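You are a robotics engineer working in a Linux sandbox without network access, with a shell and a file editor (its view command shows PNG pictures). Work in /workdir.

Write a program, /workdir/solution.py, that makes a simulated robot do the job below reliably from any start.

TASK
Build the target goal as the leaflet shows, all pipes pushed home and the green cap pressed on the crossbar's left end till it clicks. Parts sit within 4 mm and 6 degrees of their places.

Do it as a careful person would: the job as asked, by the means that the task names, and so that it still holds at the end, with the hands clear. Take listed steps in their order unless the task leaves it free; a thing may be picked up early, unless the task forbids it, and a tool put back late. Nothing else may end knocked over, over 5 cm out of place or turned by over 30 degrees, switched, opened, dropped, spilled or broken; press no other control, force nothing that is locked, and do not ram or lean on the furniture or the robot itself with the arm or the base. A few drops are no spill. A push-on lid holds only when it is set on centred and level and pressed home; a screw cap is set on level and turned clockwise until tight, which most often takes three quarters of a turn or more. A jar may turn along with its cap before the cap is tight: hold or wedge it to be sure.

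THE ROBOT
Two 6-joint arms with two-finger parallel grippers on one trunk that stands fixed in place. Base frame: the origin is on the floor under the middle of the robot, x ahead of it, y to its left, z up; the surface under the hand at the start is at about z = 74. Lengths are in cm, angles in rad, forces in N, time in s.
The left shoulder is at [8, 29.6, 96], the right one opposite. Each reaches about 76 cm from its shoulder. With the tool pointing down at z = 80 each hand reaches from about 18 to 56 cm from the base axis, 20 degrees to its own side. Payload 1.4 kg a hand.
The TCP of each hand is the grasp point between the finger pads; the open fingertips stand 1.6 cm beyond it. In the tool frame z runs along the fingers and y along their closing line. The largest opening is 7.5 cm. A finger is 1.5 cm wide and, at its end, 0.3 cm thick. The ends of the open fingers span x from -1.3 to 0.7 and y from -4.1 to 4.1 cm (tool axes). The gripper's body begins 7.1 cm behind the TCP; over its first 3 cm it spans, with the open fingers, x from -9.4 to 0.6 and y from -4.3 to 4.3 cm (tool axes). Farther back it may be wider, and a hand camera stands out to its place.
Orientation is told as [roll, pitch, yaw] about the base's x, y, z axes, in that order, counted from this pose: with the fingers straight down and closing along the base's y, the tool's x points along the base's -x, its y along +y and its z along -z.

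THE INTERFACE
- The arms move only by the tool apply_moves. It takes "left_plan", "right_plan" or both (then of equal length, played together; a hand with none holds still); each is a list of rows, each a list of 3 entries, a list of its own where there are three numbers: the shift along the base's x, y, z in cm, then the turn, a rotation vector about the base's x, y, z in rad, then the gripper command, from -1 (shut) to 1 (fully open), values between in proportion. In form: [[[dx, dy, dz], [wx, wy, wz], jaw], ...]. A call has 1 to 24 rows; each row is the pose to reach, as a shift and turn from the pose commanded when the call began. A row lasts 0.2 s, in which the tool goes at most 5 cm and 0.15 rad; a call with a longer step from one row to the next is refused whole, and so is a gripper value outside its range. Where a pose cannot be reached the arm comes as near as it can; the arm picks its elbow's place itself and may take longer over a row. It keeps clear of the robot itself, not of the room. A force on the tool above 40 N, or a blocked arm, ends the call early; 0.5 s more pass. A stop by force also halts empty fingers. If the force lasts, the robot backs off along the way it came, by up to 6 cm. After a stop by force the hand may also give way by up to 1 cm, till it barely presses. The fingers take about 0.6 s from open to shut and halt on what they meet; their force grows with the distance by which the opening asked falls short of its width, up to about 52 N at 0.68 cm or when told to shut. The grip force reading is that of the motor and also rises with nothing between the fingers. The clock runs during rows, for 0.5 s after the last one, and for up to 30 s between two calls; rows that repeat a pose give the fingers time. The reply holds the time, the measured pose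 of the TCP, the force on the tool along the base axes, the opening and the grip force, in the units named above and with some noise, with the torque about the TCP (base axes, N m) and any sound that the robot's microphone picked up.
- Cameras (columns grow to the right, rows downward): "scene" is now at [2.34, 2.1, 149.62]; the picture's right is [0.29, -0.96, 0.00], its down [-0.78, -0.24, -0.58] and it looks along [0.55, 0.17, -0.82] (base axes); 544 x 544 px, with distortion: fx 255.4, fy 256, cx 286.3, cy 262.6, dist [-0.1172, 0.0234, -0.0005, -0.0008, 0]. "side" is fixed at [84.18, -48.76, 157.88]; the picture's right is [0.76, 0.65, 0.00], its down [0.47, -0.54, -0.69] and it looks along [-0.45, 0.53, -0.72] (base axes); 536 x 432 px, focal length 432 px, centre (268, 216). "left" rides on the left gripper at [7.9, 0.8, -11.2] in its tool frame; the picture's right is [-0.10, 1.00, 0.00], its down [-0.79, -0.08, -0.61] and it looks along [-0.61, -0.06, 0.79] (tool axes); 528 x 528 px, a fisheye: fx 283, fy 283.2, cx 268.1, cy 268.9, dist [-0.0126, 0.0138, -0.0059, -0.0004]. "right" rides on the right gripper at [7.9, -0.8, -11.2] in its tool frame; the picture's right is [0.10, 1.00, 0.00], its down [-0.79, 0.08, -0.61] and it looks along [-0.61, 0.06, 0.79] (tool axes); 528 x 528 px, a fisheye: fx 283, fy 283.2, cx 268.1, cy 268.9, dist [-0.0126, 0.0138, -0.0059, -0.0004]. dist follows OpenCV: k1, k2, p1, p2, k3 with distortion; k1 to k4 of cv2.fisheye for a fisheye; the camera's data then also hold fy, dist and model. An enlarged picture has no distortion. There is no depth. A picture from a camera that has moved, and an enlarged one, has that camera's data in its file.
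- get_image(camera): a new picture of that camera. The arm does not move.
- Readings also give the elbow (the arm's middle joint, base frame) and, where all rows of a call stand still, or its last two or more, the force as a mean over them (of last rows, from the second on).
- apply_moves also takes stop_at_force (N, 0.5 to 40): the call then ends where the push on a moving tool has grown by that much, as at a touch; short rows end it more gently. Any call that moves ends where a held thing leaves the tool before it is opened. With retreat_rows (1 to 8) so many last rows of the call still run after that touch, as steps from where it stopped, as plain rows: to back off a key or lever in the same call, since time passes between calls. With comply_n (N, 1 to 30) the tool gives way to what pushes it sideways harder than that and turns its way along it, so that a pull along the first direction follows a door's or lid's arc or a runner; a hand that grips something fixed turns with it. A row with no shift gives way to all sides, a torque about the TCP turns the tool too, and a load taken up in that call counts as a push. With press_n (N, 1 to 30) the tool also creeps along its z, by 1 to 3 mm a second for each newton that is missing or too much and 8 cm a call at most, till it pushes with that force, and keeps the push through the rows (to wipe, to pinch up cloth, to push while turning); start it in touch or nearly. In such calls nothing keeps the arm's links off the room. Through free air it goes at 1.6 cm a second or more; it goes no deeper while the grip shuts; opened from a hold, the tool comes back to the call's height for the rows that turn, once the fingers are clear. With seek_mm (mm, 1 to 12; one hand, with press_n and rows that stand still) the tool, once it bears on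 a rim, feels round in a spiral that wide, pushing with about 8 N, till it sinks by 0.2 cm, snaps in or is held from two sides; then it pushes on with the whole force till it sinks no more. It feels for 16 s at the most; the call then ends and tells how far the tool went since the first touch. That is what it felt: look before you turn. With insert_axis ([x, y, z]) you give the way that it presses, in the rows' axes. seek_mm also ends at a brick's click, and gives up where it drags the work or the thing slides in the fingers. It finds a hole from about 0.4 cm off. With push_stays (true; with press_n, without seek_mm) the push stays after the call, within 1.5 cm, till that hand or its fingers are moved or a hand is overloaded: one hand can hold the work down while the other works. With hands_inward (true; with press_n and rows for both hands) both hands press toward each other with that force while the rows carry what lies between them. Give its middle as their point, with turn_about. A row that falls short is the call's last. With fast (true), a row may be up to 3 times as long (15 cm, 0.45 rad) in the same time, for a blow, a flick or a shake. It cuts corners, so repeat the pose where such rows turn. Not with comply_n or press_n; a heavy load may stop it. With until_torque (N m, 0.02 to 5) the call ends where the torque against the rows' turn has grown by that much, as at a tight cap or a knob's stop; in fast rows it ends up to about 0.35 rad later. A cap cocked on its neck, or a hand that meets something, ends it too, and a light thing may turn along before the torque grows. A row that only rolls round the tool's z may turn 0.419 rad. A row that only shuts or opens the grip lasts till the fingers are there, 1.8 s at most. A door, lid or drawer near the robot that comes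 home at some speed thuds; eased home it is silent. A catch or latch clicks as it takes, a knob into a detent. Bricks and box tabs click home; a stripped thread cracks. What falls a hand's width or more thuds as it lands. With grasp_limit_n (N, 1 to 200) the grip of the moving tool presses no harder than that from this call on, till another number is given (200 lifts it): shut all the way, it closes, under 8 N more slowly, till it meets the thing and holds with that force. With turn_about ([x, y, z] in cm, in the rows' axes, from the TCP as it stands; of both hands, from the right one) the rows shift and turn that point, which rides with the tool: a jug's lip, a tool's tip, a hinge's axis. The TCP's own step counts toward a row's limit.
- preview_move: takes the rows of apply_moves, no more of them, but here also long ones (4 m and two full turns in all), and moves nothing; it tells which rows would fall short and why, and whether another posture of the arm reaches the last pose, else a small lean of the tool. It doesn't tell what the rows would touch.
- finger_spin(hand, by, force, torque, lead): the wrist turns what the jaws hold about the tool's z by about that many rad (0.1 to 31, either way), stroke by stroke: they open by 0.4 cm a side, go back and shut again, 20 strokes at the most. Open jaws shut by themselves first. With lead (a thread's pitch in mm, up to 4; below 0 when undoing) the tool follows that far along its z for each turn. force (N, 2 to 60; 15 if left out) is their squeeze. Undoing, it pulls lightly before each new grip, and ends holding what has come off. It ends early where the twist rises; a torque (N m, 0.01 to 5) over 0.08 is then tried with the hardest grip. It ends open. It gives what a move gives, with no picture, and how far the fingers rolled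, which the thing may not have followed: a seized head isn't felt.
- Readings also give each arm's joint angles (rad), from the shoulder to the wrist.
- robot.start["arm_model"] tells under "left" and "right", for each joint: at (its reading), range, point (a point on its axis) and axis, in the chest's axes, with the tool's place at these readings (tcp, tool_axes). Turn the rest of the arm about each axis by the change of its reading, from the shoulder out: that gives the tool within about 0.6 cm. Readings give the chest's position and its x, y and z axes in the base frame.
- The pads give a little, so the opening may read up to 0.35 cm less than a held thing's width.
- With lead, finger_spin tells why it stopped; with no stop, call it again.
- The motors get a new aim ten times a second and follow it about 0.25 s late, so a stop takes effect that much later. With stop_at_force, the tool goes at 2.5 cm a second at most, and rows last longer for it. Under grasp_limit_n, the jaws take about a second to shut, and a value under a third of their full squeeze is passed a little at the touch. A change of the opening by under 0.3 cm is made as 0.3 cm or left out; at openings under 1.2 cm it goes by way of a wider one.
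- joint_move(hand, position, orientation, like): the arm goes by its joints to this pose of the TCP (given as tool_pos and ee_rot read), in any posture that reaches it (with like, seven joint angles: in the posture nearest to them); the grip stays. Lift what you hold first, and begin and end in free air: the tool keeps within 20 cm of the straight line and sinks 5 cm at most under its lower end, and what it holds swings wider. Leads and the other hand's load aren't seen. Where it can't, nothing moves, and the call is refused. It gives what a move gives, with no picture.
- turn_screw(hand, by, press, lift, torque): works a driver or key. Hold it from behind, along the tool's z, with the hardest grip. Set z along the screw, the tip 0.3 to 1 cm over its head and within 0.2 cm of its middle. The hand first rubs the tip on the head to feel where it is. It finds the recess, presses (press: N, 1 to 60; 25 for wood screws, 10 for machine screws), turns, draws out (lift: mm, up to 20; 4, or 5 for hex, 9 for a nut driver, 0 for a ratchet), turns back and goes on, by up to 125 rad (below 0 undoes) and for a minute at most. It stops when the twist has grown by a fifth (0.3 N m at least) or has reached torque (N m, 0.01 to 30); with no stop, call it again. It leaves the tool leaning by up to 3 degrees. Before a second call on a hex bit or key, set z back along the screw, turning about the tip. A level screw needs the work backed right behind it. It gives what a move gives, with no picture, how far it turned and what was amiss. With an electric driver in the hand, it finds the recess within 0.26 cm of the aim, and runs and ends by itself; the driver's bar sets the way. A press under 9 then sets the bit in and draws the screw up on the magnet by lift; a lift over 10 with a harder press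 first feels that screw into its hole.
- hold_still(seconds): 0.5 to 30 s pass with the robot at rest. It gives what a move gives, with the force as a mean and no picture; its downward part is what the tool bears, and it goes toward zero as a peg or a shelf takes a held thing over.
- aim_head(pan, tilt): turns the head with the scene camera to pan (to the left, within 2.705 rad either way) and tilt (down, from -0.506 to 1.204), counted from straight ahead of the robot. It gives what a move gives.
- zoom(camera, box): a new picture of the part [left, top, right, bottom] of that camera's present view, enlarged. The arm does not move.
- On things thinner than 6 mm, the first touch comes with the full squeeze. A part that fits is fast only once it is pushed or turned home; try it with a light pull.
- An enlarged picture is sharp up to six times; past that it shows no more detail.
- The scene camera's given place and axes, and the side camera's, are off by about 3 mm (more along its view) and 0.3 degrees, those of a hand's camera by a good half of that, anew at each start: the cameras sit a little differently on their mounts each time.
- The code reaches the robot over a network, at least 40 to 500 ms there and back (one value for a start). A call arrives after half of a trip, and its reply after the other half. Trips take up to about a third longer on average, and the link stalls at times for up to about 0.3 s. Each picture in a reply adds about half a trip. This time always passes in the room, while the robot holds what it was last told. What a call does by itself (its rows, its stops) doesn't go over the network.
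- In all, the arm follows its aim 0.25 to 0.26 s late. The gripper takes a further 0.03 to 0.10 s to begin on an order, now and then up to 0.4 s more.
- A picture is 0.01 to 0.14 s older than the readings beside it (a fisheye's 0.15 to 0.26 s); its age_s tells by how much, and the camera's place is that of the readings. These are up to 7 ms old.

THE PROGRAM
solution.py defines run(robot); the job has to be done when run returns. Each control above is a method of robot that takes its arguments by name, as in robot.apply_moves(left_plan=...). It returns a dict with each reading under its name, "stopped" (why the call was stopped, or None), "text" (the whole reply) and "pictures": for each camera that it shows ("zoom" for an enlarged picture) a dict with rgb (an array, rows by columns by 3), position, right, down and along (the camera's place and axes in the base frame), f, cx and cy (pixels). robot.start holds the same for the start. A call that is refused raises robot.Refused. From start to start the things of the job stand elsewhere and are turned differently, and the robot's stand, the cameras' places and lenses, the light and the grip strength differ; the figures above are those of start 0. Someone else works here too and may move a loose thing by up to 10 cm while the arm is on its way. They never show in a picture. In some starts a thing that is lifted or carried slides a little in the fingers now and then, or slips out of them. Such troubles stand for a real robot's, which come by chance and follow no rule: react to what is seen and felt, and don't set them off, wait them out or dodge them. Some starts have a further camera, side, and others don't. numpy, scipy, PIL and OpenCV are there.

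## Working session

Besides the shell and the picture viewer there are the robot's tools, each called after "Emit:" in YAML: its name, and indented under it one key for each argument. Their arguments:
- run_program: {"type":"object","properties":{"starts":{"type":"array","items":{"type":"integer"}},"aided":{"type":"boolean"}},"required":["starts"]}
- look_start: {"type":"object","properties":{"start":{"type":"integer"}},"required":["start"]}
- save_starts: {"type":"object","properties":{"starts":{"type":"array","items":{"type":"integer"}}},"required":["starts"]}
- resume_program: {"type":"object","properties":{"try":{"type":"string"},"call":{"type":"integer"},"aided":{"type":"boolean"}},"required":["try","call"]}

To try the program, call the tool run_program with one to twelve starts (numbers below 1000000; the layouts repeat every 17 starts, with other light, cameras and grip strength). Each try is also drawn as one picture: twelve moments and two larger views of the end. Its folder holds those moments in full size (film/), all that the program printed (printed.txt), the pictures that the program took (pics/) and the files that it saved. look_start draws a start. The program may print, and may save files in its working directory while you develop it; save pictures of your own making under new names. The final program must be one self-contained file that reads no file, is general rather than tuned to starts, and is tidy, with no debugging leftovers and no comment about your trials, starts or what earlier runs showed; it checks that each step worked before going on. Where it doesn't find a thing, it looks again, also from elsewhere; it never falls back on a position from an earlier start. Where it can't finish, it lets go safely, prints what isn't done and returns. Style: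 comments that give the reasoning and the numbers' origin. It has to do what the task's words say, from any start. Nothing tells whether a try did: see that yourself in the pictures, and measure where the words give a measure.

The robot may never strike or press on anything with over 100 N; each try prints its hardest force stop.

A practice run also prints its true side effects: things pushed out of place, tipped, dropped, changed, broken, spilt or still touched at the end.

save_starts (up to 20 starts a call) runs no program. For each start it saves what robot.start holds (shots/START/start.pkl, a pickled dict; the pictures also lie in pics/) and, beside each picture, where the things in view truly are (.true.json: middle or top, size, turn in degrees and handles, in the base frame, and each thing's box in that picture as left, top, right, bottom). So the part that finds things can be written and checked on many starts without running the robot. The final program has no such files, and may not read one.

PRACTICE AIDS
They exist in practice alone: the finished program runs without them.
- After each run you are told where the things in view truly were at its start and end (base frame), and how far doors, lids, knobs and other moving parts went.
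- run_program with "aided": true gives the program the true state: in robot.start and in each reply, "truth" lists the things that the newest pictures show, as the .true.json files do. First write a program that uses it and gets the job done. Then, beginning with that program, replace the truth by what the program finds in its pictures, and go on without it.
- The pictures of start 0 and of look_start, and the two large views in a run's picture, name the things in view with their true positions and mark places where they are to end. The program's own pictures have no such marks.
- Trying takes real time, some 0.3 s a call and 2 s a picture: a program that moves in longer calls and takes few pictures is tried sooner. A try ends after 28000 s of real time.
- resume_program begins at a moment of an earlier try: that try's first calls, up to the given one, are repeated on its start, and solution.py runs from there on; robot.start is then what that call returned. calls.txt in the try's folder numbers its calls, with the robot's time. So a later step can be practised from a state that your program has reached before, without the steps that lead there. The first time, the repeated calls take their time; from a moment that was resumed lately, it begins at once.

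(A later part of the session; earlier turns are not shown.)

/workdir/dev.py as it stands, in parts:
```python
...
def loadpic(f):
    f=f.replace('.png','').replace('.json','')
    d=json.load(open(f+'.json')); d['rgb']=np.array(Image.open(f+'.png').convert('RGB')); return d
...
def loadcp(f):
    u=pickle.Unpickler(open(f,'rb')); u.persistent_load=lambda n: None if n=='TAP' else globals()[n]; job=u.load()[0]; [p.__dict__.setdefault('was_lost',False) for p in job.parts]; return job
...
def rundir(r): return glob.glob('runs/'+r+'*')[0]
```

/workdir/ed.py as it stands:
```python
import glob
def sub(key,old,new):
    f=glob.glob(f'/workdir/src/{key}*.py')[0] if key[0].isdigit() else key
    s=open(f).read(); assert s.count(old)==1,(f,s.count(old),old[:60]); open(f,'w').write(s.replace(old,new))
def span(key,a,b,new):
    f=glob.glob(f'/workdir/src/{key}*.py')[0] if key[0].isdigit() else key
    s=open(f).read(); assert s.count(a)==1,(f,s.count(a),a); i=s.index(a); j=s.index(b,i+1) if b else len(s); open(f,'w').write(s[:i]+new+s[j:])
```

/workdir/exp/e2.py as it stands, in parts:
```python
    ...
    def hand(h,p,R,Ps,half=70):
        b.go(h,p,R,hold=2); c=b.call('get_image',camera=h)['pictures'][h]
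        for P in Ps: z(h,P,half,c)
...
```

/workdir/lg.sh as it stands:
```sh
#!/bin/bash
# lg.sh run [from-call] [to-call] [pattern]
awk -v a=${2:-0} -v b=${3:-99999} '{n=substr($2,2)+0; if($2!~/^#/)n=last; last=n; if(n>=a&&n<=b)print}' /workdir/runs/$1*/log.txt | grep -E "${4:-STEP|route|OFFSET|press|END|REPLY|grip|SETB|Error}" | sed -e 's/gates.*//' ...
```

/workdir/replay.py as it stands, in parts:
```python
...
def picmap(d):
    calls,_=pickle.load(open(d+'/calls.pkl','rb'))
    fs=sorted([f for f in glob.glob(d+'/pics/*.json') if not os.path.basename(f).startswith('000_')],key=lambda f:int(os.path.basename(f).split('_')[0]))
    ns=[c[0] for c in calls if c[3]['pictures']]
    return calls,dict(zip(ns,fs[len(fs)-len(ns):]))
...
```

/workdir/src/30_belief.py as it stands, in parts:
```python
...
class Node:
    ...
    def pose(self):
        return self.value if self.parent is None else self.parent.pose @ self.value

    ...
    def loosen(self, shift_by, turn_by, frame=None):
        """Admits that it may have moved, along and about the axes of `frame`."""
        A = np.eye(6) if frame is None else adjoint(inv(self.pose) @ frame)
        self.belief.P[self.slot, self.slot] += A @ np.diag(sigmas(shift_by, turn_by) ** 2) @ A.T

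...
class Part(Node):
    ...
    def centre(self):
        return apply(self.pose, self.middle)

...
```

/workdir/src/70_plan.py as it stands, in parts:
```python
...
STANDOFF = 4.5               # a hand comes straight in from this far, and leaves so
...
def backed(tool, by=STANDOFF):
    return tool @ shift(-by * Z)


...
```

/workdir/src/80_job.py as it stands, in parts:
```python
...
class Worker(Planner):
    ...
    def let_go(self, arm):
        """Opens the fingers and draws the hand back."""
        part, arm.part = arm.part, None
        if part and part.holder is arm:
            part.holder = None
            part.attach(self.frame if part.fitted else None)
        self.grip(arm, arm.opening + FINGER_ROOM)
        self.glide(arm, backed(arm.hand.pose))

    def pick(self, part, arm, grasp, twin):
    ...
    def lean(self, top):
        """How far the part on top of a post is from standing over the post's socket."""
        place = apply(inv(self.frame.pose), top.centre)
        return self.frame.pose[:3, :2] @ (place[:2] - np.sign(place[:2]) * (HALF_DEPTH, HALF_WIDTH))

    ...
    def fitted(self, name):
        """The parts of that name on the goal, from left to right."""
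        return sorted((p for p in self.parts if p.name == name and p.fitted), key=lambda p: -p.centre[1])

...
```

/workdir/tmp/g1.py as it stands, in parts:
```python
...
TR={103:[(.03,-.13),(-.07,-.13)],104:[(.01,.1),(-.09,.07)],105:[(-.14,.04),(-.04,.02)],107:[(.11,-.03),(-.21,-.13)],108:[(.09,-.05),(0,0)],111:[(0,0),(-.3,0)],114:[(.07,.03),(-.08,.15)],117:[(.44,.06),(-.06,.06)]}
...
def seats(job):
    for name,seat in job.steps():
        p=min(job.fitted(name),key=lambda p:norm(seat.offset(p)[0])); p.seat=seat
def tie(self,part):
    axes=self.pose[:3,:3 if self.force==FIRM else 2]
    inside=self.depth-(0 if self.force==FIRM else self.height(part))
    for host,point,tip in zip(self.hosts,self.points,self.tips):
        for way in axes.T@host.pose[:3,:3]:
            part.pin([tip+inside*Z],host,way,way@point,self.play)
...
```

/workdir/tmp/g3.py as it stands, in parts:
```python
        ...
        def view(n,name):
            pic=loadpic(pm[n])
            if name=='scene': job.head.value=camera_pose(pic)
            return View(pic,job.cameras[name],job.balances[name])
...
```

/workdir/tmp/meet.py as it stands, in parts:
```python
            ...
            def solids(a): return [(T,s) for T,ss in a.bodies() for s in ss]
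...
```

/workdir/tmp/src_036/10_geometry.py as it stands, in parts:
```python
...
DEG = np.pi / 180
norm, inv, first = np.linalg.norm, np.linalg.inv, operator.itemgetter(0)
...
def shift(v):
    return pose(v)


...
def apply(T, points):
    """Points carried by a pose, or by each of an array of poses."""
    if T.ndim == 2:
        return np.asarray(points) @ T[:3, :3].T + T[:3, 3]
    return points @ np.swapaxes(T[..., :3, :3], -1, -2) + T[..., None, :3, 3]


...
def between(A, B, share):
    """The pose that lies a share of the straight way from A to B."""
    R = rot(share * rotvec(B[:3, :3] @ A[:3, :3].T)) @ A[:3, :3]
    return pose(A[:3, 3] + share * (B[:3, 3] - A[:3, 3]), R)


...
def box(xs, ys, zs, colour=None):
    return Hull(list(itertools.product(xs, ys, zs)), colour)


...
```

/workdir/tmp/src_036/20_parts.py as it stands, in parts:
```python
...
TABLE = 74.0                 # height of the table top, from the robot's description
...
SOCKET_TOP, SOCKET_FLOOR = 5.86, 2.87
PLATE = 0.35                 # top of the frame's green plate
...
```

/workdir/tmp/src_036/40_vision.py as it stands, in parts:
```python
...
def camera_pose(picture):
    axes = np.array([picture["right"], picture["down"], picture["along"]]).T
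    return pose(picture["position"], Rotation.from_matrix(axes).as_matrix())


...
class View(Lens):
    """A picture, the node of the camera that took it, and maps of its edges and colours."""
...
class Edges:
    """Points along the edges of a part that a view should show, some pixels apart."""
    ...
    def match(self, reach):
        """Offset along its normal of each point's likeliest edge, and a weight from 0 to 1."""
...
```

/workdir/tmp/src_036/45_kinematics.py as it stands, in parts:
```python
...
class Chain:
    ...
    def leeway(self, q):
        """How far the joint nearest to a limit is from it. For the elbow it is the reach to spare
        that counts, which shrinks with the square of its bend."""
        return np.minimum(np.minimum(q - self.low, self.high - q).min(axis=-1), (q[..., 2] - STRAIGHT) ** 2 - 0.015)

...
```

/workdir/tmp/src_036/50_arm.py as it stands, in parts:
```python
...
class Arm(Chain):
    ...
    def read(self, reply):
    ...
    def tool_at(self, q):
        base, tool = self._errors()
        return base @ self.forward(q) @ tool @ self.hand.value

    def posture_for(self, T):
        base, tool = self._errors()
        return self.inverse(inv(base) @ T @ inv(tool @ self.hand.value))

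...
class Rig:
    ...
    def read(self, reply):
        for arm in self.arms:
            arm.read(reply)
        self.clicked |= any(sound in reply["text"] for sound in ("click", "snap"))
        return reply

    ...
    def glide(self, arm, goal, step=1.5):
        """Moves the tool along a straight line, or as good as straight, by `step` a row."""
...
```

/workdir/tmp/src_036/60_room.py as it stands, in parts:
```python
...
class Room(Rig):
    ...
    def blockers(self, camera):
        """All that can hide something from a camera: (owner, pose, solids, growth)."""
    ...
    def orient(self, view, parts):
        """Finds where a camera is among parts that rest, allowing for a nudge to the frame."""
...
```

View /workdir/tmp/m.png

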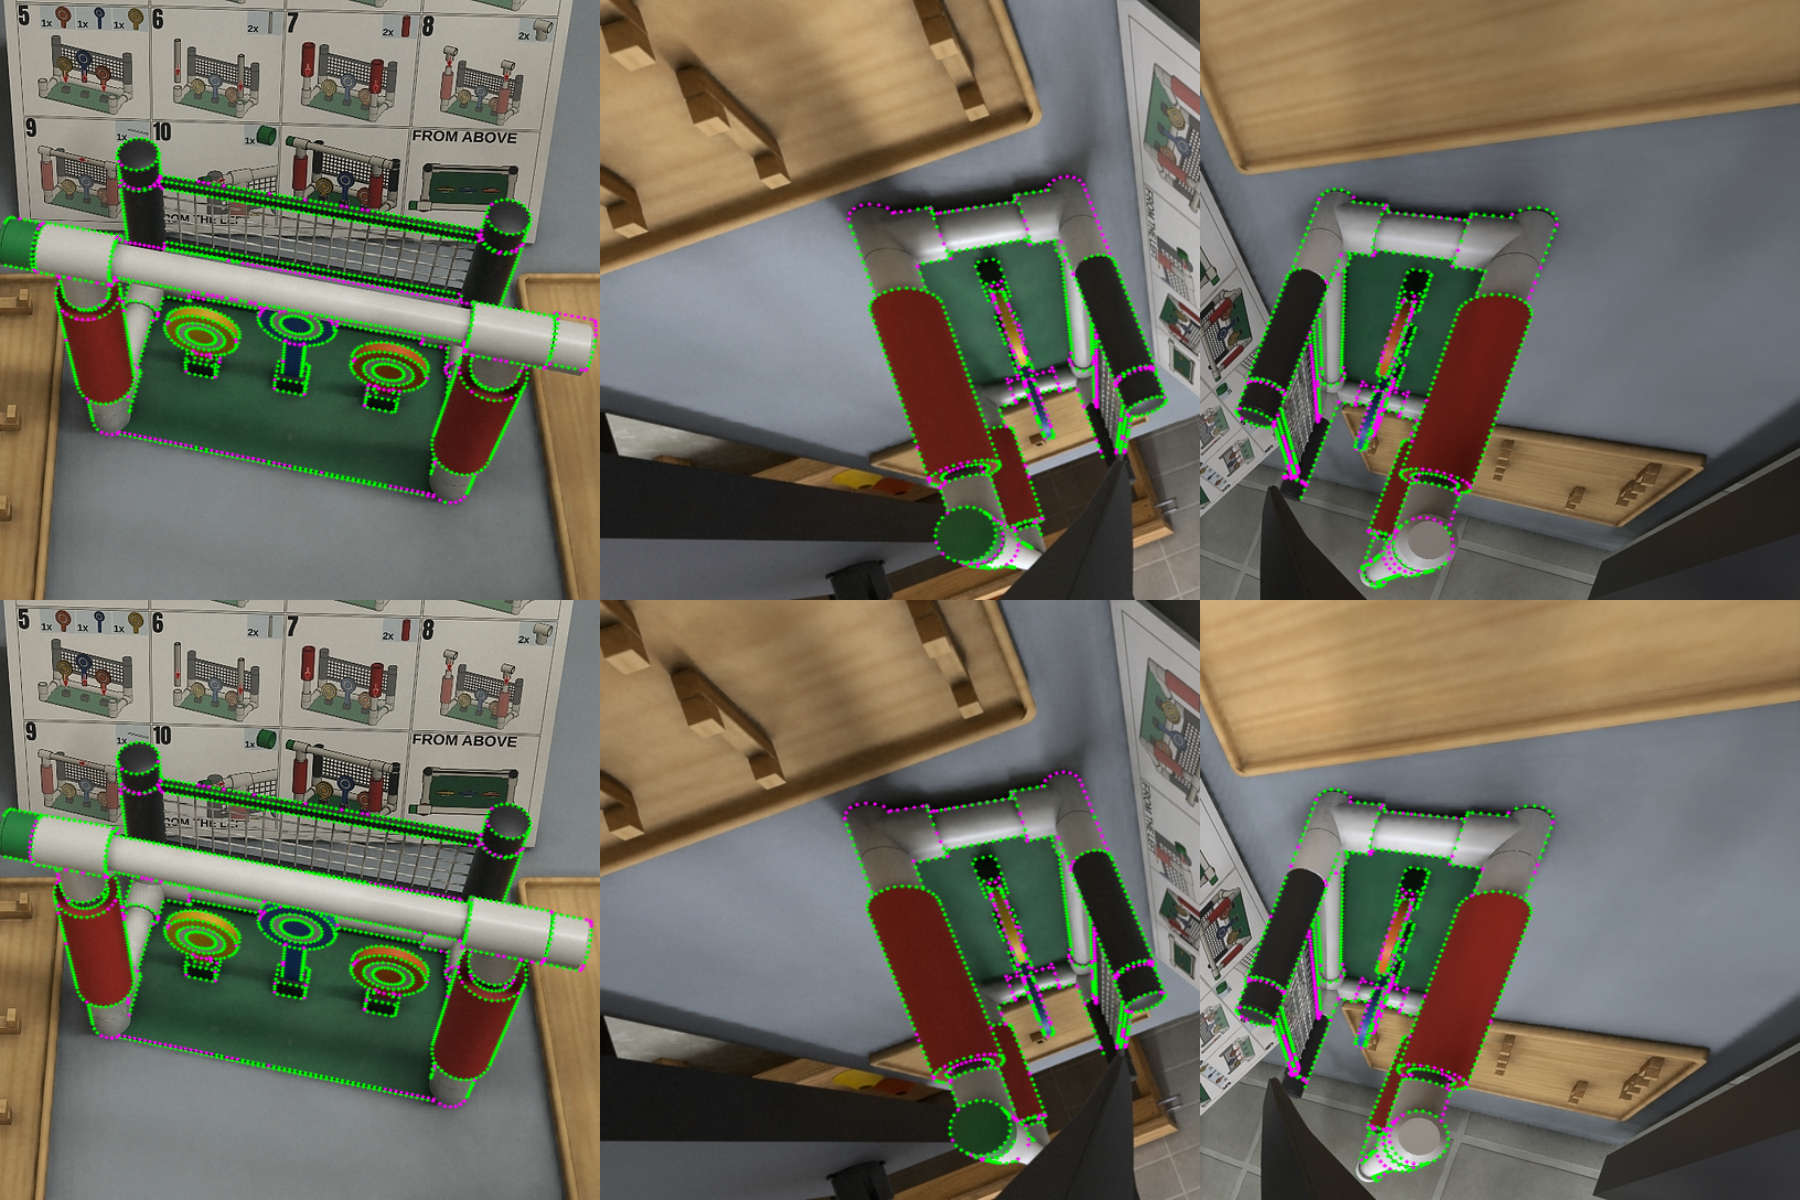

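```bash
cd /workdir; head -2 runs/037*/log.txt | cut -c1-80; grep -n "def frame_shape" -A24 src/20_parts.py; grep -n "class Edges" -A78 src/40_vision.py
```

```text
3185 #968   move left 13 [52.18 23.17 98.54] err [-0.01  0.03 -0.07] dq [  -19  
3187 #969   view l283 n2 leafle:94/63 frame:57/42 net:67/56 yellow:18/17 blueta:
25:def frame_shape():
26-    w, d, h, stub = HALF_WIDTH, HALF_DEPTH, FITTING, 3.4
27-    solids = [box((-7.2, d), (-w, w), (0, PLATE), "green"),
28-              Tube((d, stub - w, h), (d, w - stub, h), PIPE, "white", ends=(False, False))]
29-    for side in (1, -1):
30-        y = side * w
31-        solids += [Tube((stub - d, y, h), (d - stub, y, h), PIPE, "white", ends=(False, False)),
32-                   Tube((d, y, h), (d, y - side * stub, h), FITTING, "white", ends=(False, True))]
33-        for x in (d, -d):
34-            end = x - np.sign(x) * stub
35-            solids += [Tube((x, y, 0), (x, y, SOCKET_TOP), FITTING, "white", FITTING_BORE),
36-                       Tube((x, y, 0.1), (x, y, SOCKET_FLOOR), FITTING - 0.1),
37-                       Tube((x, y, h), (end, y, h), FITTING, "white", ends=(False, True))]
38-    for y in (SLOT_PITCH, 0, -SLOT_PITCH):
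39-        for dx, dy in ((0.83, 1.13), (0.44, 0.74)):      # the block, and the slot in it
40-            solids.append(box((SLOT_X - dx, SLOT_X + dx), (y - dy, y + dy), (PLATE, SLOT_TOP), "black"))
41-    return solids
42-
43-
44-def pipe_shape(length):
45-    return [Tube((0, 0, 0), (0, 0, length), PIPE, "white", PIPE_BORE)]
46-
47-
48-def bar_shape():
49-    """The crossbar runs along its z from the free end to the collar."""
150:class Edges:
151-    """Points along the edges of a part that a view should show, some pixels apart."""
152-
153-    def __init__(self, view, part, blockers=(), T=None, spacing=5.0):
154-        T = part.pose if T is None else T
155-        eye = view.eye
156-        local_eye = apply(inv(T), eye)
157-        self.view, self.part = view, part
158-        columns = [[], [], [], [], []]
159-        for solid in part.solids:
160-            if solid.colour:
161-                step = spacing * max(norm(solid.centre - local_eye) - solid.reach / 2, 5) / view.f[0]
162-                for points, tangent, out, outline in solid.edges(local_eye, step):
163-                    n = len(points)
164-                    values = (points, np.broadcast_to(tangent, (n, 3)), np.broadcast_to(out, (n, 3)),
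165-                              np.broadcast_to(outline, n), np.full(n, solid.colour))
166-                    for column, value in zip(columns, values):
167-                        column.append(value)
168-        columns = [np.concatenate(column) for column in columns]
169-        points = apply(T, columns[0])
170-        keep = view.shows(view.pixels(points))
171-        keep[keep] = ~hidden(points[keep], eye, [(T, part.solids, -0.02), *blockers])
172-        self.points, self.tangents, self.outward, self.outline, self.colours = (c[keep] for c in columns)
173-        self.project(T)
174-
175-    def __len__(self):
176-        return len(self.points)
177-
178-    def project(self, T):
179-        """Sets the points' pixels, normals, and pixel motion per motion of the part."""
180-        to_camera = inv(self.view.camera.pose) @ T
181-        points = apply(to_camera, self.points)
182-        self.uv = self.view.project(points)
183-        slope = np.stack([self.view.project(points + 1e-3 * axis) - self.uv
184-                          for axis in to_camera[:3, :3].T], axis=2) * 1e3
185-        along = unit(np.einsum("nij,nj->ni", slope, self.tangents))
186-        normal = along[:, ::-1] * [1, -1]
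187-        outward = np.einsum("nij,nj,ni->n", slope, self.outward, normal)
188-        self.normal = normal * np.where(outward < 0, -1, 1)[:, None]
189-        self.flow = np.concatenate([slope, np.cross(self.points[:, None], slope)], axis=2)
190-
191-    def motion(self):
192-        """How the part moves against the camera, in its own axes, with each unknown."""
193-        return adjoint(inv(self.part.pose)) @ (self.part.motion() - self.view.camera.motion())
194-
195-    def colour_at(self, offsets):
196-        """How well the picture suits the part's colour at these offsets along each normal."""
197-        like = np.zeros((len(self), len(offsets)))
198-        for name in set(self.colours):
199-            pick = self.colours == name
200-            like[pick] = sample(self.view.colour(name), self.across(offsets)[pick])
201-        return like
202-
203-    def across(self, offsets):
204-        return self.uv[:, None] + offsets[None, :, None] * self.normal[:, None]
205-
206-    def match(self, reach):
207-        """Offset along its normal of each point's likeliest edge, and a weight from 0 to 1."""
208-        view, rows = self.view, np.arange(len(self))
209-        offsets = np.arange(-np.ceil(reach) - 1, np.ceil(reach) + 2)
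210-        tangent = self.normal[:, ::-1] * [1, -1]
211-        line = self.across(offsets)
212-        gx, gy = (sum(sample(g, line + k * tangent[:, None]) for k in (-1.2, 0, 1.2)) / 3
213-                  for g in (view.gx, view.gy))
214-        nx, ny = self.normal[:, 0, None, None], self.normal[:, 1, None, None]
215-        rise = gx * nx + gy * ny
216-        across, along = norm(rise, axis=2), norm(gx * ny - gy * nx, axis=2)
217-        before, here, after = across[:, :-2], across[:, 1:-1], across[:, 2:]
218-        floor = 0.6 + 2.0 * view.grain
219-        good = (here >= before) & (here > after) & (here > floor) & (along[:, 1:-1] < 0.45 * here)
220-        # An outline has the part's colour inside it, and that of a black part can't darken outward.
221-        coloured = np.maximum(*(self.colour_at(offsets[1:-1] - depth) for depth in (2, 4))) > 0.3
222-        darkens = (self.colours == "black")[:, None] & (rise[:, 1:-1].sum(axis=2) < -12)
223-        good &= ~self.outline[:, None] | coloured & ~darkens
224-        strength = good * here / (here + 3 * floor)
225-        best = np.argmax(strength * np.sqrt(here) * np.exp(-(offsets[1:-1] / reach) ** 2), axis=1)
226-        a, b, c = before[rows, best], here[rows, best], after[rows, best]
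227-        peak = np.clip((a - c) / np.minimum(2 * (a - 2 * b + c), -1e-6), -0.5, 0.5)
228-        return offsets[1:-1][best] + peak, strength[rows, best]
```

```bash
cd /workdir; cat > tmp/g4.py <<'E'
exec(open('tmp/g1.py').read().split('def tie')[0])
res={}
for n,tr in TR.items():
    d=rundir('036_start%d'%n); calls,pm=picmap(d)
    for front in (-7.0,-7.2,-7.3,-7.4,-7.5,-9):
        job=loadcp(sorted(glob.glob(d+'/cp_*'))[-1]); seats(job)
        job.frame.solids[0]=box((front,6),(-12.5,12.5),(0,PLATE),'green')
        job.read(calls[-2][3])
        pic=loadpic(pm[calls[-1][0]]); job.head.value=camera_pose(pic); view=View(pic,job.scene,job.balances['scene'])
        goal=[p for p in job.known if p.fitted]
        for it in range(3):
            job.frame.loosen((.1,.1,.01),Z*.3*DEG)
            for part in goal[1:]: part.loosen((0.1, 0.1, 0.02), 1 * DEG, shift((*part.centre[:2], TABLE + SOCKET_FLOOR)))
            for part in goal[1:]: part.seat.tie(part)
            r=job.orient(view,goal)
        R=job.frame.pose[:3,:3]
        e=Edges(view,job.frame,[b[1:] for b in job.blockers(view.camera) if b[0] is not job.frame]); off,w=e.match(3)
        k=(abs(e.points[:,0]-front)<.01)&(w>0)
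        res.setdefault(front,[]).append(np.r_[(np.array([(R.T@job.lean(t))[:2] for t in job.fitted('tee')])-tr).ravel(),np.ravel([(R.T@job.lean(t))[:1] for t in job.fitted('black cap')]),r[job.frame].share,np.median(off[k&(e.points[:,2]<.01)]),np.median(off[k&(e.points[:,2]>.3)])])
for f,v in res.items(): print(f,np.nanmean(v,0),np.nanstd(v,0))
E
time python3 - < tmp/g4.py 2>&1 | grep -v -i -E "warn|ret"
```

```text
  var = nanvar(a, axis=axis, dtype=dtype, out=out, ddof=ddof,
-7.0 [ 0.08  0.01  0.19 -0.01  0.06  0.14  0.77  1.46  0.75] [0.07 0.05 0.09 0.04 0.05 0.04 0.07 0.32 0.41]
-7.2 [ 0.06  0.01  0.15 -0.    0.05  0.1   0.82 -0.29  1.45] [0.07 0.05 0.07 0.04 0.05 0.03 0.03 0.36 0.48]
-7.3 [ 0.06  0.02  0.15 -0.    0.05  0.1   0.84 -1.31  0.37] [0.06 0.05 0.06 0.04 0.03 0.04 0.02 0.18 0.17]
-7.4 [ 0.02  0.02  0.11 -0.    0.02  0.06  0.7  -1.9  -0.15] [0.06 0.05 0.07 0.04 0.03 0.04 0.06 0.15 0.07]
-7.5 [-0.04  0.01  0.04 -0.01 -0.04  0.01  0.63 -2.28 -0.62] [0.07 0.05 0.07 0.05 0.03 0.04 0.02 0.23 0.12]
-9 [ 0.04  0.01  0.13 -0.    0.03  0.08  0.55   nan -0.88] [0.06 0.05 0.07 0.04 0.04 0.04 0.03  nan 1.06]
real	1m13.440s
user	1m13.304s
sys	0m0.262s
```

```bash
cd /workdir; python3 - <<'E'
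from ed import *
sub('80','''        place = apply(inv(self.frame.pose), top.centre)
''','''        place = apply(inv(self.frame.pose), top.centre) - 0.06 * X     # it looks that much farther back than it is
''')
E
P="STEP|route|grip|SETB|move|LOST|REPLY"; W=140 ./lg.sh 036_start103 262 296 "$P"; echo; W=140 ./lg.sh 036_start108 272 296 "$P"; echo; W=140 ./lg.sh 036_start105 949 990 "$P|press|END"
```

```text
#264 move right 37 [ 53.44 -12.71 93.97] err [-0.14 -0.13 -0.15] dq [ -3 279 -1037 719 -468 3604] e [ 0 -6 13 -2 6 6] F [-2. -1. -0.]
#267 move left 30 [48.36 -3.52 95.1 ] err [-0.04 0.09 0.13] dq [ 859 1081 951 -2013 485 1323] e [-2 -6 4 1 -5 -2] F [ 0. 0. -0.]
#271 move right 5 [ 53.66 -12.57 92.23] err [ 0.06 0.03 -0.14] dq [ 0 36 0 -22 -9 -49] e [ 0 3 1 -5 -1 -1] F [ 0. -1. 0.]
#274 move right 3 [ 53.54 -12.63 91.79] err [ 0. 0.02 -0.1 ] dq [ -8 10 0 0 -16 -42] e [ 1 2 -1 0 2 0] F [-1. 0. 1.]
#277 move right 3 [ 53.43 -12.64 90.85] err [ 0.03 -0.01 -0.07] dq [ 0 19 0 -7 2 -47] e [ 0 2 -2 0 1 1] F [ 1. -0. 0.]
#288 grip right (4.55,) 4.56 0.0
#288 SETBACK a straight move is out of reach
#294 move left 30 [ 22.32 32.37 131.56] err [-0.09 -0.05 -0.11] dq [ -882 -1068 -949 2005 -506 -1318] e [-29 -10 13 -7 -38 -14] F [-0. 0. -0
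#296 move right 18 [ 51.63 -14.61 93.31] err [ 0.16 -0.05 -0.17] dq [ 92 -397 505 -548 5 -2212] e [ 0 9 -9 3 5 5] F [ 1. 0. -0.]

#273 move right 3 [ 52.35 -18.71 91.87] err [-0.02 -0.01 0.01] dq [ 0 19 0 -17 -8 -49] e [0 0 0 1 0 0] F [-2. -0. -1.]
#276 move right 3 [ 52.24 -18.71 90.85] err [-0.04 -0. -0.01] dq [ 0 23 0 -11 0 -45] e [ 0 0 0 1 0 -2] F [-0. 0. -0.]
#279 move left 7 [ 44.8 -11.12 94.92] err [-0.05 0.1 -0.08] dq [ 146 62 -165 241 379 188] e [-2 -5 7 1 -7 0] F [-0. 1. 0.]
#290 grip right (4.5200000000000005,) 4.51 0.1
#290 SETBACK a straight move is out of reach
#294 move left 38 [ 23.75 32.34 132.17] err [-0.17 0.05 0.22] dq [-1168 -1206 -662 1710 -1029 -1537] e [ -2 0 -10 4 4 7] F [-1. -1. -2.]
#296 move right 17 [ 50.97 -19.66 93.97] err [-0.11 -0.02 -0.09] dq [ 148 -183 73 -152 100 -1945] e [ 0 -2 7 -2 0 6] F [0. 1. 0.]

#949 REPLY ['heard: snap'] None
#949 press 16 F [ 6.3 12.7 -0.7] [ 0.45 0.44 -0.69] [-1.61 -0.04 0. ] 2.76
#950 press 4.0 F [ 5.6 3.7 -0.5] [ 0.12 0.18 -0.29] [-1.34 -0.38 0. ] 2.76
#951 press 0 F [-0.2 -0.8 -0.5] [-0.26 0.13 -0.06] [-1.19 -0.36 0. ] 2.76
#954 grip left (4.56,) 4.56 0.1
#954 SETBACK a straight move is out of reach
#955 grip right (0, 200) 2.74 57.8
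#956 grip right (4.54,) 4.54 0.0
#957 move right 4 [ 32.42 -26.39 98.16] err [0.12 0.01 0.14] dq [-159 -130 -69 282 -112 -140] e [ 3 1 -3 -4 3 4] F [-0. -1. -0.]
#959 move right 20 [ 24.38 -32.81 131.06] err [ 0.3 0. -0.39] dq [ -8 82 -1320 642 686 1405] e [13 4 10 0 11 -3] F [ 0. -0. -0.]
#961 move left 33 [41.54 10.84 97.39] err [ 0. -0.03 0.03] dq [ 17 -801 1168 -1651 405 242] e [ 2 -2 -1 3 4 1] F [ 0. -0. 0.]
#963 move left 5 [44.01 8.12 95.27] err [-0.07 0.14 -0.23] dq [ 69 165 -78 -116 48 38] e [-2 1 8 -6 2 -1] F [ 0. -0. 0.]
#965 move left 1 [43.88 7.88 95.52] err [-0.16 -0.02 -0.07] dq [ 13 -17 -24 67 22 10] e [-1 1 5 -5 -8 0] F [-0. 1. 0.]
#967 move left 1 [44.07 7.91 95.59] err [ 0.06 0.02 -0.04] dq [ 5 -8 -48 117 18 -1] e [ 0 2 4 -11 3 1] F [ 0. -0. -1.]
#969 move left 1 [44.12 7.93 95.81] err [0.06 0.01 0.13] dq [ -2 0 -43 92 0 -2] e [-2 1 -7 7 -6 -8] F [-0. 0. -0.]
#971 grip left (0, 200) 2.74 58.6
#973 move right 21 [ 32.27 -26.22 98.31] err [-0.11 -0.33 0.02] dq [-329 213 1315 -664 -890 1358] e [-16 0 -4 16 -3 -12] F [ 0. -0. -1.]
#975 move right 5 [ 34.88 -23.18 95.69] err [-0.08 0.09 -0.02] dq [ 187 83 94 -355 92 236] e [ 1 -1 6 -6 -5 5] F [-0. 1. -1.]
#977 grip right (0, 200) 2.76 57.5
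#979 press 4 F [-0.8 1.8 -0.3] [-0.03 -0.08 -0.26] [ 0.21 -0.86 0. ] 2.74
#980 press 1.0 F [-1. 0. 0.1] [-0.09 -0.13 -0.18] [ 0.25 -0.95 0. ] 2.74
#981 press 0 F [-0.7 -0.7 -0.2] [-0.11 -0.11 -0.11] [ 0.24 -1.06 0. ] 2.74
#984 grip left (4.54,) 4.54 0.0
#985 move left 4 [41.65 10.95 98.49] err [-0.03 -0. 0.22] dq [ -80 -150 47 140 -60 -64] e [ 1 -8 2 0 2 7] F [-0. -0. 0.]
#987 END [ 0.05 0.06 -0.12] [-0.82 0.72 0. ]
#988 grip right (4.56,) 4.56 0.1
#989 move right 4 [ 32.12 -25.87 98.4 ] err [-0.03 -0.15 0.16] dq [-170 -95 -81 338 -89 -217] e [-9 2 -6 12 -8 -9] F [-0. -1. -1.]
```

```bash
cd /workdir; (timeout 280 python3 - 036_start108 291 < replay.py 2>&1 | tail -1) & (timeout 280 python3 - 036_start105 955 < replay.py 2>&1 | tail -1); wait; cat > tmp/g5.py <<'E'
exec(open('dev.py').read())
for f,a in (('036_start108_291','right'),('036_start105_955','left')):
    try: job=loadcp('tmp/st_%s.pkl'%f)
    except Exception as e: print(e); continue
    arm=getattr(job,a); print(arm.low,arm.high,arm.q,sep='\n')
    line=np.array([between(arm.hand.pose,backed(arm.hand.pose),k/4) for k in range(5)])
    q=arm.posture_for(line); print(q, arm.leeway(q)); print(list(map(gap,arm.tool_at(np.clip(q,arm.low+.04,arm.high-.04)),line)))
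E
python3 - < tmp/g5.py; grep -n "def inverse" -A32 src/45_kinematics.py; grep -n "def path" -A62 src/70_plan.py
```

```text
[-2.583 -1.536  0.32  -1.536  0.2   -2.059]
[3.019 2.059 3.054 1.536 2.942 2.059]
[0.062 0.9   0.936 1.339 1.342 1.52 ]
[[0.062 0.9   0.936 1.339 1.342 1.52 ]
 [0.057 0.902 0.888 1.385 1.342 1.514]
 [0.052 0.908 0.834 1.435 1.342 1.509]
 [0.046 0.919 0.771 1.488 1.342 1.503]
 [0.041 0.935 0.697 1.547 1.343 1.498]] [ 0.197  0.151  0.101  0.048 -0.012]
[(np.float64(1.4210854715202004e-14), np.float64(7.990888501218704e-17)), (np.float64(1.6280579355608324e-14), np.float64(1.622523662939049e-16)), (np.float64(2.040878629308206e-14), np.float64(1.6666170326247414e-16)), (np.float64(0.0), np.float64(3.10823853793994e-16)), (np.float64(1.161692800059929), np.float64(0.05157812844690611))]
[-2.583 -1.536  0.32  -1.536  0.2   -2.059]
[3.019 2.059 3.054 1.536 2.942 2.059]
[0.148 0.838 1.239 1.37  0.517 1.253]
[[0.148 0.838 1.239 1.37  0.517 1.253]
 [0.126 0.852 1.195 1.436 0.524 1.21 ]
 [0.104 0.868 1.149 1.503 0.531 1.169]
 [0.082 0.886 1.099 1.569 0.54  1.13 ]
 [0.06  0.906 1.045 1.635 0.549 1.092]] [ 0.166  0.099  0.033 -0.033 -0.099]
[(np.float64(7.944109290391274e-15), np.float64(2.730777906659133e-16)), (np.float64(2.935023183045314e-14), np.float64(1.6978950825909409e-16)), (np.float64(0.08389269986352493), np.float64(0.006861552085444819)), (np.float64(0.9075611958858092), np.float64(0.07300700172893552)), (np.float64(1.7611427158318733), np.float64(0.13930965310074828))]
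47:    def inverse(self, T):
48-        """Joint angles, elbow up, for a tool pose. Out of reach, the elbow is left nearly straight."""
49-        R = T[..., :3, :3]
50-        x, y, z = np.moveaxis(T[..., :3, 3] + R @ WRIST - self.base, -1, 0)
51-        yaw = np.arctan2(y, x)
52-        M = spin(Z, -yaw) @ R @ AHEAD.T
53-        dip = np.arctan2(-M[..., 2, 0], M[..., 0, 0])
54-        out, up = np.hypot(x, y) - SHOULDER_OUT - WRIST_LINK * np.cos(dip), z + WRIST_LINK * np.sin(dip)
55-        a, b = UPPER_ARM, norm(FOREARM)
56-        bend = np.arccos(np.clip((out ** 2 + up ** 2 - a * a - b * b) / (2 * a * b), -1, np.cos(0.12)))
57-        shoulder = np.arctan2(out, up) - np.arctan2(b * np.sin(bend), a + b * np.cos(bend))
58-        elbow = bend + STRAIGHT
59-        return np.stack([-self.side * yaw, shoulder, elbow, dip - shoulder - elbow + np.pi / 2,
60-                         np.pi / 2 + self.side * np.arcsin(np.clip(M[..., 1, 0], -1, 1)),
61-                         self.side * np.arctan2(M[..., 1, 2], M[..., 1, 1])], -1)
62-
63-    def leeway(self, q):
64-        """How far the joint nearest to a limit is from it. For the elbow it is the reach to spare
65-        that counts, which shrinks with the square of its bend."""
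66-        return np.minimum(np.minimum(q - self.low, self.high - q).min(axis=-1), (q[..., 2] - STRAIGHT) ** 2 - 0.015)
67-
68-    def weight(self, q):
69-        """Torque of the arm's weight about each joint (N m), from rough masses (kg)."""
70-        T, points, axes = self.links(q)
71-        masses = ((1.4, (points[1] + points[2]) / 2, 1), (1.0, (points[2] + points[3]) / 2, 2),
72-                  (0.4, points[3], 2), (0.4, points[4] + 4 * self.side * axes[4], 3),
73-                  (1.0, apply(T, (-4.4, 0, -11)), 5))
74-        return sum(0.098 * kg * np.sum(np.cross(Z, at - points) * axes, axis=1) * (np.arange(6) <= last)
75-                   for kg, at, last in masses)
76-
77-    def limbs(self, q):
78-        """Rods (end, end, radius) that enclose the arm as far as the wrist."""
79-        _, points, axes = self.links(q)
97:    def path(self, arm, goal, effort=len(EFFORTS)):
98-        """Postures, a row apart, that take an arm to a posture and are clear of everything."""
99-        obstacles = self.obstacles(arms=[self.other(arm)])
100-        load = apply(arm.part.value, arm.part.skin) if arm.part else None
101-        opening = arm.opening if arm.part else max(arm.opening, arm.jaw)
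102-        ends = np.array([arm.q, goal])
103-        # Near its ends a path may be as tight as they are, but it may touch only what they touch.
104-        at_ends = self.gaps(arm, ends, opening, obstacles, load)
105-        things = at_ends[:, 2:-2]
106-        things[:] = np.minimum(things, np.maximum(things.min(axis=1, keepdims=True), 0.75))
107-        # The likely ways out from either end: backward, up, toward the shoulder or to its side.
108-        exits = arm.posture_for(np.array([
109-            shift(by) @ T for T in arm.tool_at(ends) for home in [unit((arm.base - T[:3, 3]) * (1, 1, 0))]
110-            for by in (-STANDOFF * T[:3, 2], 4 * Z, 14 * Z, 24 * Z, 14 * home + 2 * Z, 15 * arm.side * Y + 2 * Z)]))
111-        # A cap that slips out bounces about as far as it has fallen, so it is carried low.
112-        bouncy = arm.part and "cap" in arm.part.name
113-        if bouncy:
114-            exits = np.vstack([exits, self.low_postures(arm, *ends)])
115-
116-        def toll(q):
117-            return np.maximum(peril(arm.tool_at(q)), 0.1) if bouncy else np.ones(len(q))
118-
119-        for count, heights, room in EFFORTS[:effort]:
120-            wanted = np.r_[heights, [room] * things.shape[1], [room + SHYNESS] * 2]
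121-
122-            def clear(q):
123-                away = norm((q[:, None] - ends) * LEVERS, axis=2)
124-                needed = (at_ends - 0.25 + min(room, 1) / 10 * away[..., None]).min(axis=1)
125-                return np.all(self.gaps(arm, q, opening, obstacles, load) >= np.minimum(needed, wanted), axis=1)
126-
127-            def true_cost(i, j):
128-                line = np.linspace(nodes[i], nodes[j], int(lengths[i, j] / 1.5) + 2)
129-                return lengths[i, j] * toll(line).mean() if clear(line[1::4]).all() and clear(line).all() else np.inf
130-
131-            shares = np.clip(self.rng.uniform(-0.25, 1.25, (count, 1)), 0, 1)
132-            # Leaning the shoulder back or stretching the elbow lifts the hand.
133-            stray = self.rng.normal((0, -0.15, -0.1, 0.1, 0, 0), (0.25, 0.25, 0.3, 0.35, 0.3, 0.4), (count, 6))
134-            nodes = ends[0] + shares * (ends[1] - ends[0]) + stray * self.rng.uniform(0.1, 1.3, (count, 1))
135-            nodes = np.vstack([ends, exits, nodes])
136-            nodes = nodes[(arm.leeway(nodes) > 0.04) & clear(nodes) | (np.arange(len(nodes)) < 2)]
137-            lengths = norm((nodes[:, None] - nodes) * LEVERS, axis=2) + 1
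138-            if path := cheapest_path(lengths * np.add.outer(toll(nodes), toll(nodes)) / 2, true_cost):
139-                marks = np.r_[0, np.cumsum(lengths[path[:-1], path[1:]])]
140-                shares = np.linspace(0, 1, int(marks[-1] / 3.2) + 4)[1:]
141-                eased = marks[-1] * (shares - 0.7 * np.sin(2 * np.pi * shares) / (2 * np.pi))
142-                eased = np.sort(np.r_[eased, marks[1:-1]])
143-                return np.array([np.interp(eased, marks, q) for q in nodes[path].T]).T
144-        return None
145-
146-    def low_postures(self, arm, start, goal, count=600):
147-        """Random postures that have the hand low over the table, near the way between two others."""
148-        shares = np.clip(self.rng.uniform(-0.2, 1.4, (2, count, 1)), 0, 1)
149-        along, turned = arm.tool_at(start + shares * (goal - start))
150-        places = np.c_[self.rng.normal(along[:, :2, 3], 5), CLUTTER + self.rng.uniform(6, 9, count)]
151-        strays = Rotation.from_rotvec(self.rng.normal(0, (0.3, 0.3, 0.5), (count, 3))).as_matrix()
152-        return arm.posture_for(pose(places, strays @ turned[:, :3, :3]))
153-
154-    def travel(self, arm, goal):
155-        postures = self.path(arm, goal)
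156-        if postures is None:
157-            raise Setback(f"no clear path for the {arm.name} arm")
158-        self.follow(arm, postures)
159-
```

```bash
cd /workdir; grep -n "STANDOFF =" src/*; python3 - <<'E'
from ed import *
sub('80','''        """Opens the fingers and draws the hand back."""''','''        """Opens the fingers and draws the hand back, as far as the joints allow."""''')
sub('80','''        self.glide(arm, backed(arm.hand.pose))
''','''        ways = [backed(arm.hand.pose, share * STANDOFF) for share in (1, 0.75, 0.5)]
        self.glide(arm, max(ways, key=lambda T: min(arm.leeway(arm.posture_for(T)), 0.03)))
''')
E
P="STEP|route|grip|SETB|LOST|REPLY|search"; W=200 ./lg.sh 036_start114 275 345 "$P"; echo; W=140 ./lg.sh 036_start114 345 420 "$P|press|END|OFFSET"; echo;  W=300 ./lg.sh 036_start114 645 668 "$P|press|move"; echo; W=140 ./lg.sh 036_start114 1005 1105 "$P|press|END|OFFSET"
```

```text
src/70_plan.py:7:STANDOFF = 4.5               # a hand comes straight in from this far, and leaves so
#278 grip left (4.55,) 4.55 0.1
#282 STEP 4 black cap
#283 route black cap [ 45.56 -14.02 75.4 ] pick right at[-0.5 0. 1.8] z[ 0.5 0. -0.9] x[-0.9 0. -0.5] w2.8 1.7s
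#288 LOST black cap [ 45.56 -14.02 75.4 ]
#288 SETBACK the black cap is not where it was
#296 search black cap False [ 45.56 -14.02 75.4 ] z [0. 0. 1.] [0. 0.39 0. 0. 0.38 0.4 0. 0.28 0.31 0. 0. 0. ] 3s
#296 search black cap False [ 45.56 -14.02 75.4 ] z [0. 0. 1.] [0.39 0. 0. 0.38 0.32 0. 0.37 0.4 0.29 0. 0. 0. ] 3s
#300 search black cap True [ 48.14 -22.61 75.22] z [ 0. -0. 1.] [0.91 0.65 0.91 0.76 0.6 0. 0. 0. 0. 0. 0.91] 2s
#300 LOST black cap [ 48.14 -22.61 75.22]
#300 SETBACK no way to bring the black cap to its place
#307 search black cap False [ 48.14 -22.61 75.22] z [ 0. -0. 1.] [0. 0. 0. 0.38 0.37 0.4 0.37 0. 0.38 0. 0. 0. ] 2s
#307 search black cap False [ 48.14 -22.61 75.22] z [ 0. -0. 1.] [0. 0. 0. 0.39 0. 0. 0.39 0.39 0.32 0. 0. 0. ] 2s
#311 search black cap True [ 48.41 -22.28 75.11] z [-0. -0. 1.] [0.91 0.91 0.75 0.82 0. 0.71 0. 0. 0. 0. 0.91] 1s
#311 LOST black cap [ 48.41 -22.28 75.11]
#311 SETBACK no way to bring the black cap to its place
#317 search black cap False [ 48.41 -22.28 75.11] z [-0. -0. 1.] [0. 0. 0.3 0.42 0.38 0. 0.41 0. 0. 0. 0. 0. ] 3s
#317 search black cap False [ 20.6 -27.14 75.5 ] z [-0.01 -0.01 -1. ] [0. 0. 0.45 0. 0.37 0.34 0.42 0. 0. 0. 0. 0. 0. ] 4s
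#320 search black cap True [ 48.41 -22.58 75.19] z [-0. -0. 1.] [0.92 0.92 0.72 0. 0.29 0.72 0.7 0. 0. 0. 0.92] 1s
#320 route black cap [ 48.41 -22.58 75.19] pick right at[0.2 0. 2. ] z[-0.5 0. -0.9] x[-0.9 0. 0.5] w2.8 1.7s
#320 route black cap [ 48.41 -22.58 75.19] pick right at[0.2 0. 2. ] z[-0.5 0. -0.9] x[-0.9 0. 0.5] w2.8 3.4s
#338 grip right (0, 200) 2.74 50.3
#340 route black cap [ 48.14 -22.91 79.75] fit 0.9s

#349 OFFSET [ 0.07 -0.03 4.93] [-1.55 -0.68 0. ] 
#352 OFFSET [0.16 0.44 2.59] [ 0.24 -0.28 0. ] 
#355 OFFSET [-0.02 0.13 2.17] [ 0.05 -0.04 0. ] 
#358 OFFSET [-0.07 0.06 1.9 ] [-0.13 -1.02 0. ] 
#360 press 4 F [-1.1 -2.5 -0.2] [-0.28 0.2 1.24] [ 0.56 0.96 -0. ] 2.73
#362 OFFSET [-0.09 0.04 1.29] [ 0.51 1.1 -0. ] 
#365 press 4 F [2. 0.2 1.2] [-0.12 0.05 0.89] [ 0.42 1.39 -0. ] 2.73
#366 press 8 F [0.9 1.5 7.4] [-0.08 0.01 -0.22] [ 0.14 0.97 -0. ] 2.73
#367 press 8 F [1.6 2.4 9.5] [ 0.06 0.08 -0.29] [ 0.25 0.55 -0. ] 2.73
#368 press 12 F [-0.9 -0.9 10.6] [-0.1 0.07 -0.53] [ 0.23 0.64 -0. ] 2.73
#369 press 16 F [ 1.5 1.1 16.5] [-0.08 0.12 -0.52] [ 0.29 0.62 -0. ] 2.73
#370 press 20 F [ 1.3 0.8 19.1] [-0.19 -0.01 -0.96] [ 0.06 1.06 -0. ] 2.73
#371 press 24 F [-0.2 -0.4 23.5] [-0.28 -0.01 -1.11] [ 0.16 1.05 -0. ] 2.73
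#372 press 28 F [ 0.5 0.4 26.3] [-0.36 -0.01 -1.57] [ 0. 1.4 -0. ] 2.73
#373 press 31.82488035644665 F [ 1. 1.2 31.6] [-0.53 0. -1.97] [-0.12 1.58 0. ] 2.73
#374 press 7.956220089111662 F [-1.1 0.6 11.6] [-0.06 0.13 -0.48] [ 0.88 -0.32 0. ] 2.73
#375 press 0 F [-3.3 -3. -0.6] [0.09 0.12 0.71] [ 0.6 -0.54 0. ] 2.73
#378 grip right (4.53,) 4.53 0.1
#381 SETBACK the black cap is not home
#391 grip right (0, 200) 2.74 50.2
#396 press 4 F [-0.8 0.3 3.4] [-0.11 0.2 -0.23] [ 1.09 0.93 -0. ] 2.74
#397 press 8 F [1.4 1. 7.1] [-0.07 0.14 -0.36] [ 0.84 0.94 -0. ] 2.74
#398 press 12 F [ 1.7 0.7 11.4] [-0.18 0.14 -0.49] [ 0.68 1.18 -0. ] 2.74
#399 press 16 F [ 0.5 -0.1 15.5] [-0.38 0.01 -0.81] [ 0.42 1.62 -0. ] 2.74
#400 press 20 F [ 0.7 0.1 18.1] [-0.49 -0.07 -1.02] [ 0.23 1.85 -0. ] 2.74
#401 press 24 F [ 1.5 -0.2 23. ] [-0.52 -0.11 -1.17] [ 0.16 1.86 -0. ] 2.74
#402 press 28 F [ 0.9 0.1 25.3] [-0.69 -0.22 -1.89] [-0.21 2.42 0. ] 2.74
#403 press 29.221639113242247 F [ 1.3 -0.3 28.9] [-0.67 -0.21 -1.92] [-0.09 2.23 0. ] 2.74
#404 press 7.305409778310562 F [-0.9 -1.3 10.9] [-0.19 0.12 -0.48] [ 1.39 0.2 -0. ] 2.74
#405 press 0 F [-3.6 -0.5 -0.4] [-0.18 0.14 0.4 ] [ 1.38 0.06 -0. ] 2.74
#408 grip right (4.54,) 4.54 0.0
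#411 END [-0.12 0.08 -0.04] [ 2.41 0.67 -0. ]
#412 STEP 5 yellow target
#414 route yellow target [ 44.53 -21.54 78.18] pick left at[-0.1 -0. 4.9] z[ 0.7 -0.3 -0.7] x[-0.7 -0.2 -0.6] w5.4 0.3s

#645 press 24 F [-1.4 1.4 23.7] [-0.48 0.18 -0.4 ] [-0.27 1.5 0. ] 2.0
#646 press 28 F [-1.7 2. 28.2] [-0.57 0.22 -0.56] [ 0.11 1.68 -0. ] 2.0
#647 press 32 F [-0.3 1.1 30.5] [-0.87 0.5 -1.08] [ 0.69 2.34 -0. ] 2.0
#648 press 8.0 F [-2.6 2.6 9.5] [-0.12 0.06 -0.18] [-0.02 0.51 0. ] 2.0
#649 press 0 F [-0.9 0.4 0.8] [ 0.06 0.03 -0.02] [ 0.15 0.07 -0. ] 2.0
#652 grip left (3.8,) 3.8 0.1
#653 move left 3 [41.61 -3.05 87.7 ] err [ 0.14 -0.25 0.25] dq [ 82 -1 -98 239 -2 163] e [ 0 -3 -4 -9 4 -12] F [0. 1. 0.]
#656 STEP 10 pad
#657 route pad [50.37 56.86 79.29] pick left at[-0.2 0. 9.4] z[ 0.5 0. -0.9] x[-0.9 0. -0.5] w4.0 1.1s
#659 move right 25 [ 24.36 -33.06 131.49] err [-0.29 -0.14 -0.05] dq [ -322 -1162 -679 1178 961 1026] e [-3 -9 6 1 7 -4] F [-1. -1. -2.]
#660 REPLY ['left hand out of reach, approached as far as the arm can: row 15 (row 15: joint 4 at its end (1 is at the shoulder); short by 0.9 cm and 0.017 rad)'] None
#660 SETBACK the arm fell short
#661 route pad [50.37 56.86 79.29] pick left at[-0.1 0. 9.4] z[ 0.7 0. -0.7] x[-0.7 0. -0.7] w4.0 1.7s
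#665 move left 42 [47.01 56.31 86.2 ] err [-0.2 0.27 -0.05] dq [-1673 -360 905 -1333 -1297 1238] e [ -3 1 -1 5 8 -15] F [-0. -1. -0.]
#667 move left 1 [47.33 56.02 86.32] err [ 0.11 0.08 -0.04] dq [ 14 -12 12 -7 4 30] e [ 1 5 -7 3 1 -6] F [1. 0. 0.]
#668 move left 5 [50.18 56.63 83.02] err [-0.12 -0.08 -0.17] dq [ 22 157 -114 -47 15 23] e [ 0 0 7 -4 1 2] F [ 0. 1. -1.]

#1007 OFFSET [-0.36 0.11 2.96] [-0.92 0.04 0. ] 
#1010 OFFSET [-0.13 0.12 2.06] [-1.03 -0.31 0. ] 
#1013 OFFSET [ 0.05 -0.05 2.19] [-0.42 -0.67 0. ] 
#1016 OFFSET [-0.08 0.03 2.18] [-0.25 -0.28 0. ] 
#1018 press 4 F [0. 1.2 1. ] [0.41 0.15 0.4 ] [-1.39 1.08 0. ] 2.72
#1020 OFFSET [0.27 0.31 0.54] [-1.11 0.85 0. ] 
#1023 OFFSET [-0.11 -0.05 2. ] [-0.19 0.19 0. ] 
#1025 press 4 F [ 0.3 2.8 -0.3] [-0.06 -0.02 1.46] [ 0.03 -0.03 0. ] 2.72
#1027 OFFSET [-0.02 -0.05 1.64] [ 0.22 -0.3 0. ] 
#1028 press 4 F [ 1.1 3.2 -0.1] [-0.01 -0.03 1.63] [ 0.22 -0.3 0. ] 2.72
#1029 press 8 F [ 2.2 6.2 -0.1] [-0.02 0.08 1.54] [ 0.04 -0.13 0. ] 2.72
#1030 press 12 F [ 3.5 9.6 -0.2] [0.22 0.02 1.42] [-0.2 -0.25 0. ] 2.72
#1031 press 16 F [ 4.8 13.4 -0.5] [0.25 0.16 1.23] [-0.39 -0.04 0. ] 2.72
#1032 press 20 F [ 6.3 17.4 -0.1] [0.32 0.33 1.1 ] [-0.57 0.03 0. ] 2.72
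#1033 press 24 F [ 7.5 21. 0.2] [0.55 0.37 0.95] [-0.79 0.13 0. ] 2.72
#1034 press 28 F [ 9.5 24.9 0.3] [0.58 0.46 0.73] [-1.04 0.42 0. ] 2.72
#1035 press 32 F [10.7 29.6 0.2] [0.66 0.46 0.6 ] [-1.22 0.49 0. ] 2.72
#1036 press 8.0 F [ 4.8 8.2 -0.2] [ 0.28 -0.01 1.33] [-0.25 -0.6 0. ] 2.72
#1037 press 0 F [1.5 0.7 0.3] [-0.04 -0.21 1.79] [ 0.24 -0.98 0. ] 2.72
#1039 SETBACK the green cap does not go home
#1040 grip left (0, 200) 2.72 49.5
#1041 grip right (0, 200) 2.75 50.2
#1045 grip right (4.55,) 4.55 0.0
#1047 route green cap [52.74 30.88 94.94] fit 0.8s
#1058 grip right (0, 200) 2.75 49.9
#1061 OFFSET [ 0.1 -0.08 5.85] [ 0.86 -0.48 0. ] 
#1064 OFFSET [-0.56 -0.05 3.06] [ 0.26 0.74 -0. ] 
#1067 OFFSET [-0.06 0.07 2.2 ] [ 0.25 0.44 -0. ] 
#1069 press 4 F [0. 3. 1.8] [0.32 0.2 1.34] [ 0.17 -0.35 0. ] 2.72
#1071 OFFSET [0.17 0.26 1.46] [ 0.26 -0.5 0. ] 
#1074 OFFSET [-0.1 -0.13 1.96] [-0.05 0.05 0. ] 
#1077 OFFSET [-0.13 -0.16 2.15] [ 0.14 0.27 -0. ] 
#1080 OFFSET [-0.12 0.24 2.16] [ 0.18 0.43 -0. ] 
#1083 OFFSET [-0.11 0.25 2.14] [-0.02 0.2 0. ] 
#1086 OFFSET [-0.1 -0.09 2.13] [ 0.11 0.23 -0. ] 
#1088 press 4 F [ 1.9 2.5 -1.4] [ 0.13 -0.02 1.4 ] [ 0.29 -0.19 0. ] 2.72
#1090 OFFSET [0.1 0.06 1.5 ] [ 0.36 -0.24 0. ] 
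#1091 press 4 F [-0.2 1. 0.7] [0.13 0.12 0.25] [-1.43 2.01 0. ] 2.72
#1092 press 4 F [ 1.5 3.4 -0.6] [0.12 0.24 0.04] [-0.84 1.04 0. ] 2.72
#1093 press 8 F [ 3.2 7.5 -0.2] [ 0.27 0.24 -0.19] [-0.82 0.82 0. ] 2.72
#1094 press 12 F [ 4.5 11.4 0.2] [ 0.42 0.34 -0.29] [-0.94 0.75 0. ] 2.72
#1095 REPLY ['heard: snap'] None
#1095 press 16 F [ 5.6 13.9 -0.7] [ 0.51 0.4 -0.57] [-1.01 0.9 0. ] 2.72
#1096 press 4.0 F [ 3.5 3.9 -0.9] [ 0.28 0.25 -0.2 ] [-0.27 0.05 0. ] 2.72
#1097 press 0 F [ 1.7 -0.2 -0.3] [0.08 0.1 0.09] [-0.07 -0.2 0. ] 2.72
#1100 grip left (4.5200000000000005,) 4.52 0.0
#1103 END [0.02 0.02 0.07] [-0.15 -0.1 0. ]
#1104 grip right (4.55,) 4.55 0.0
```

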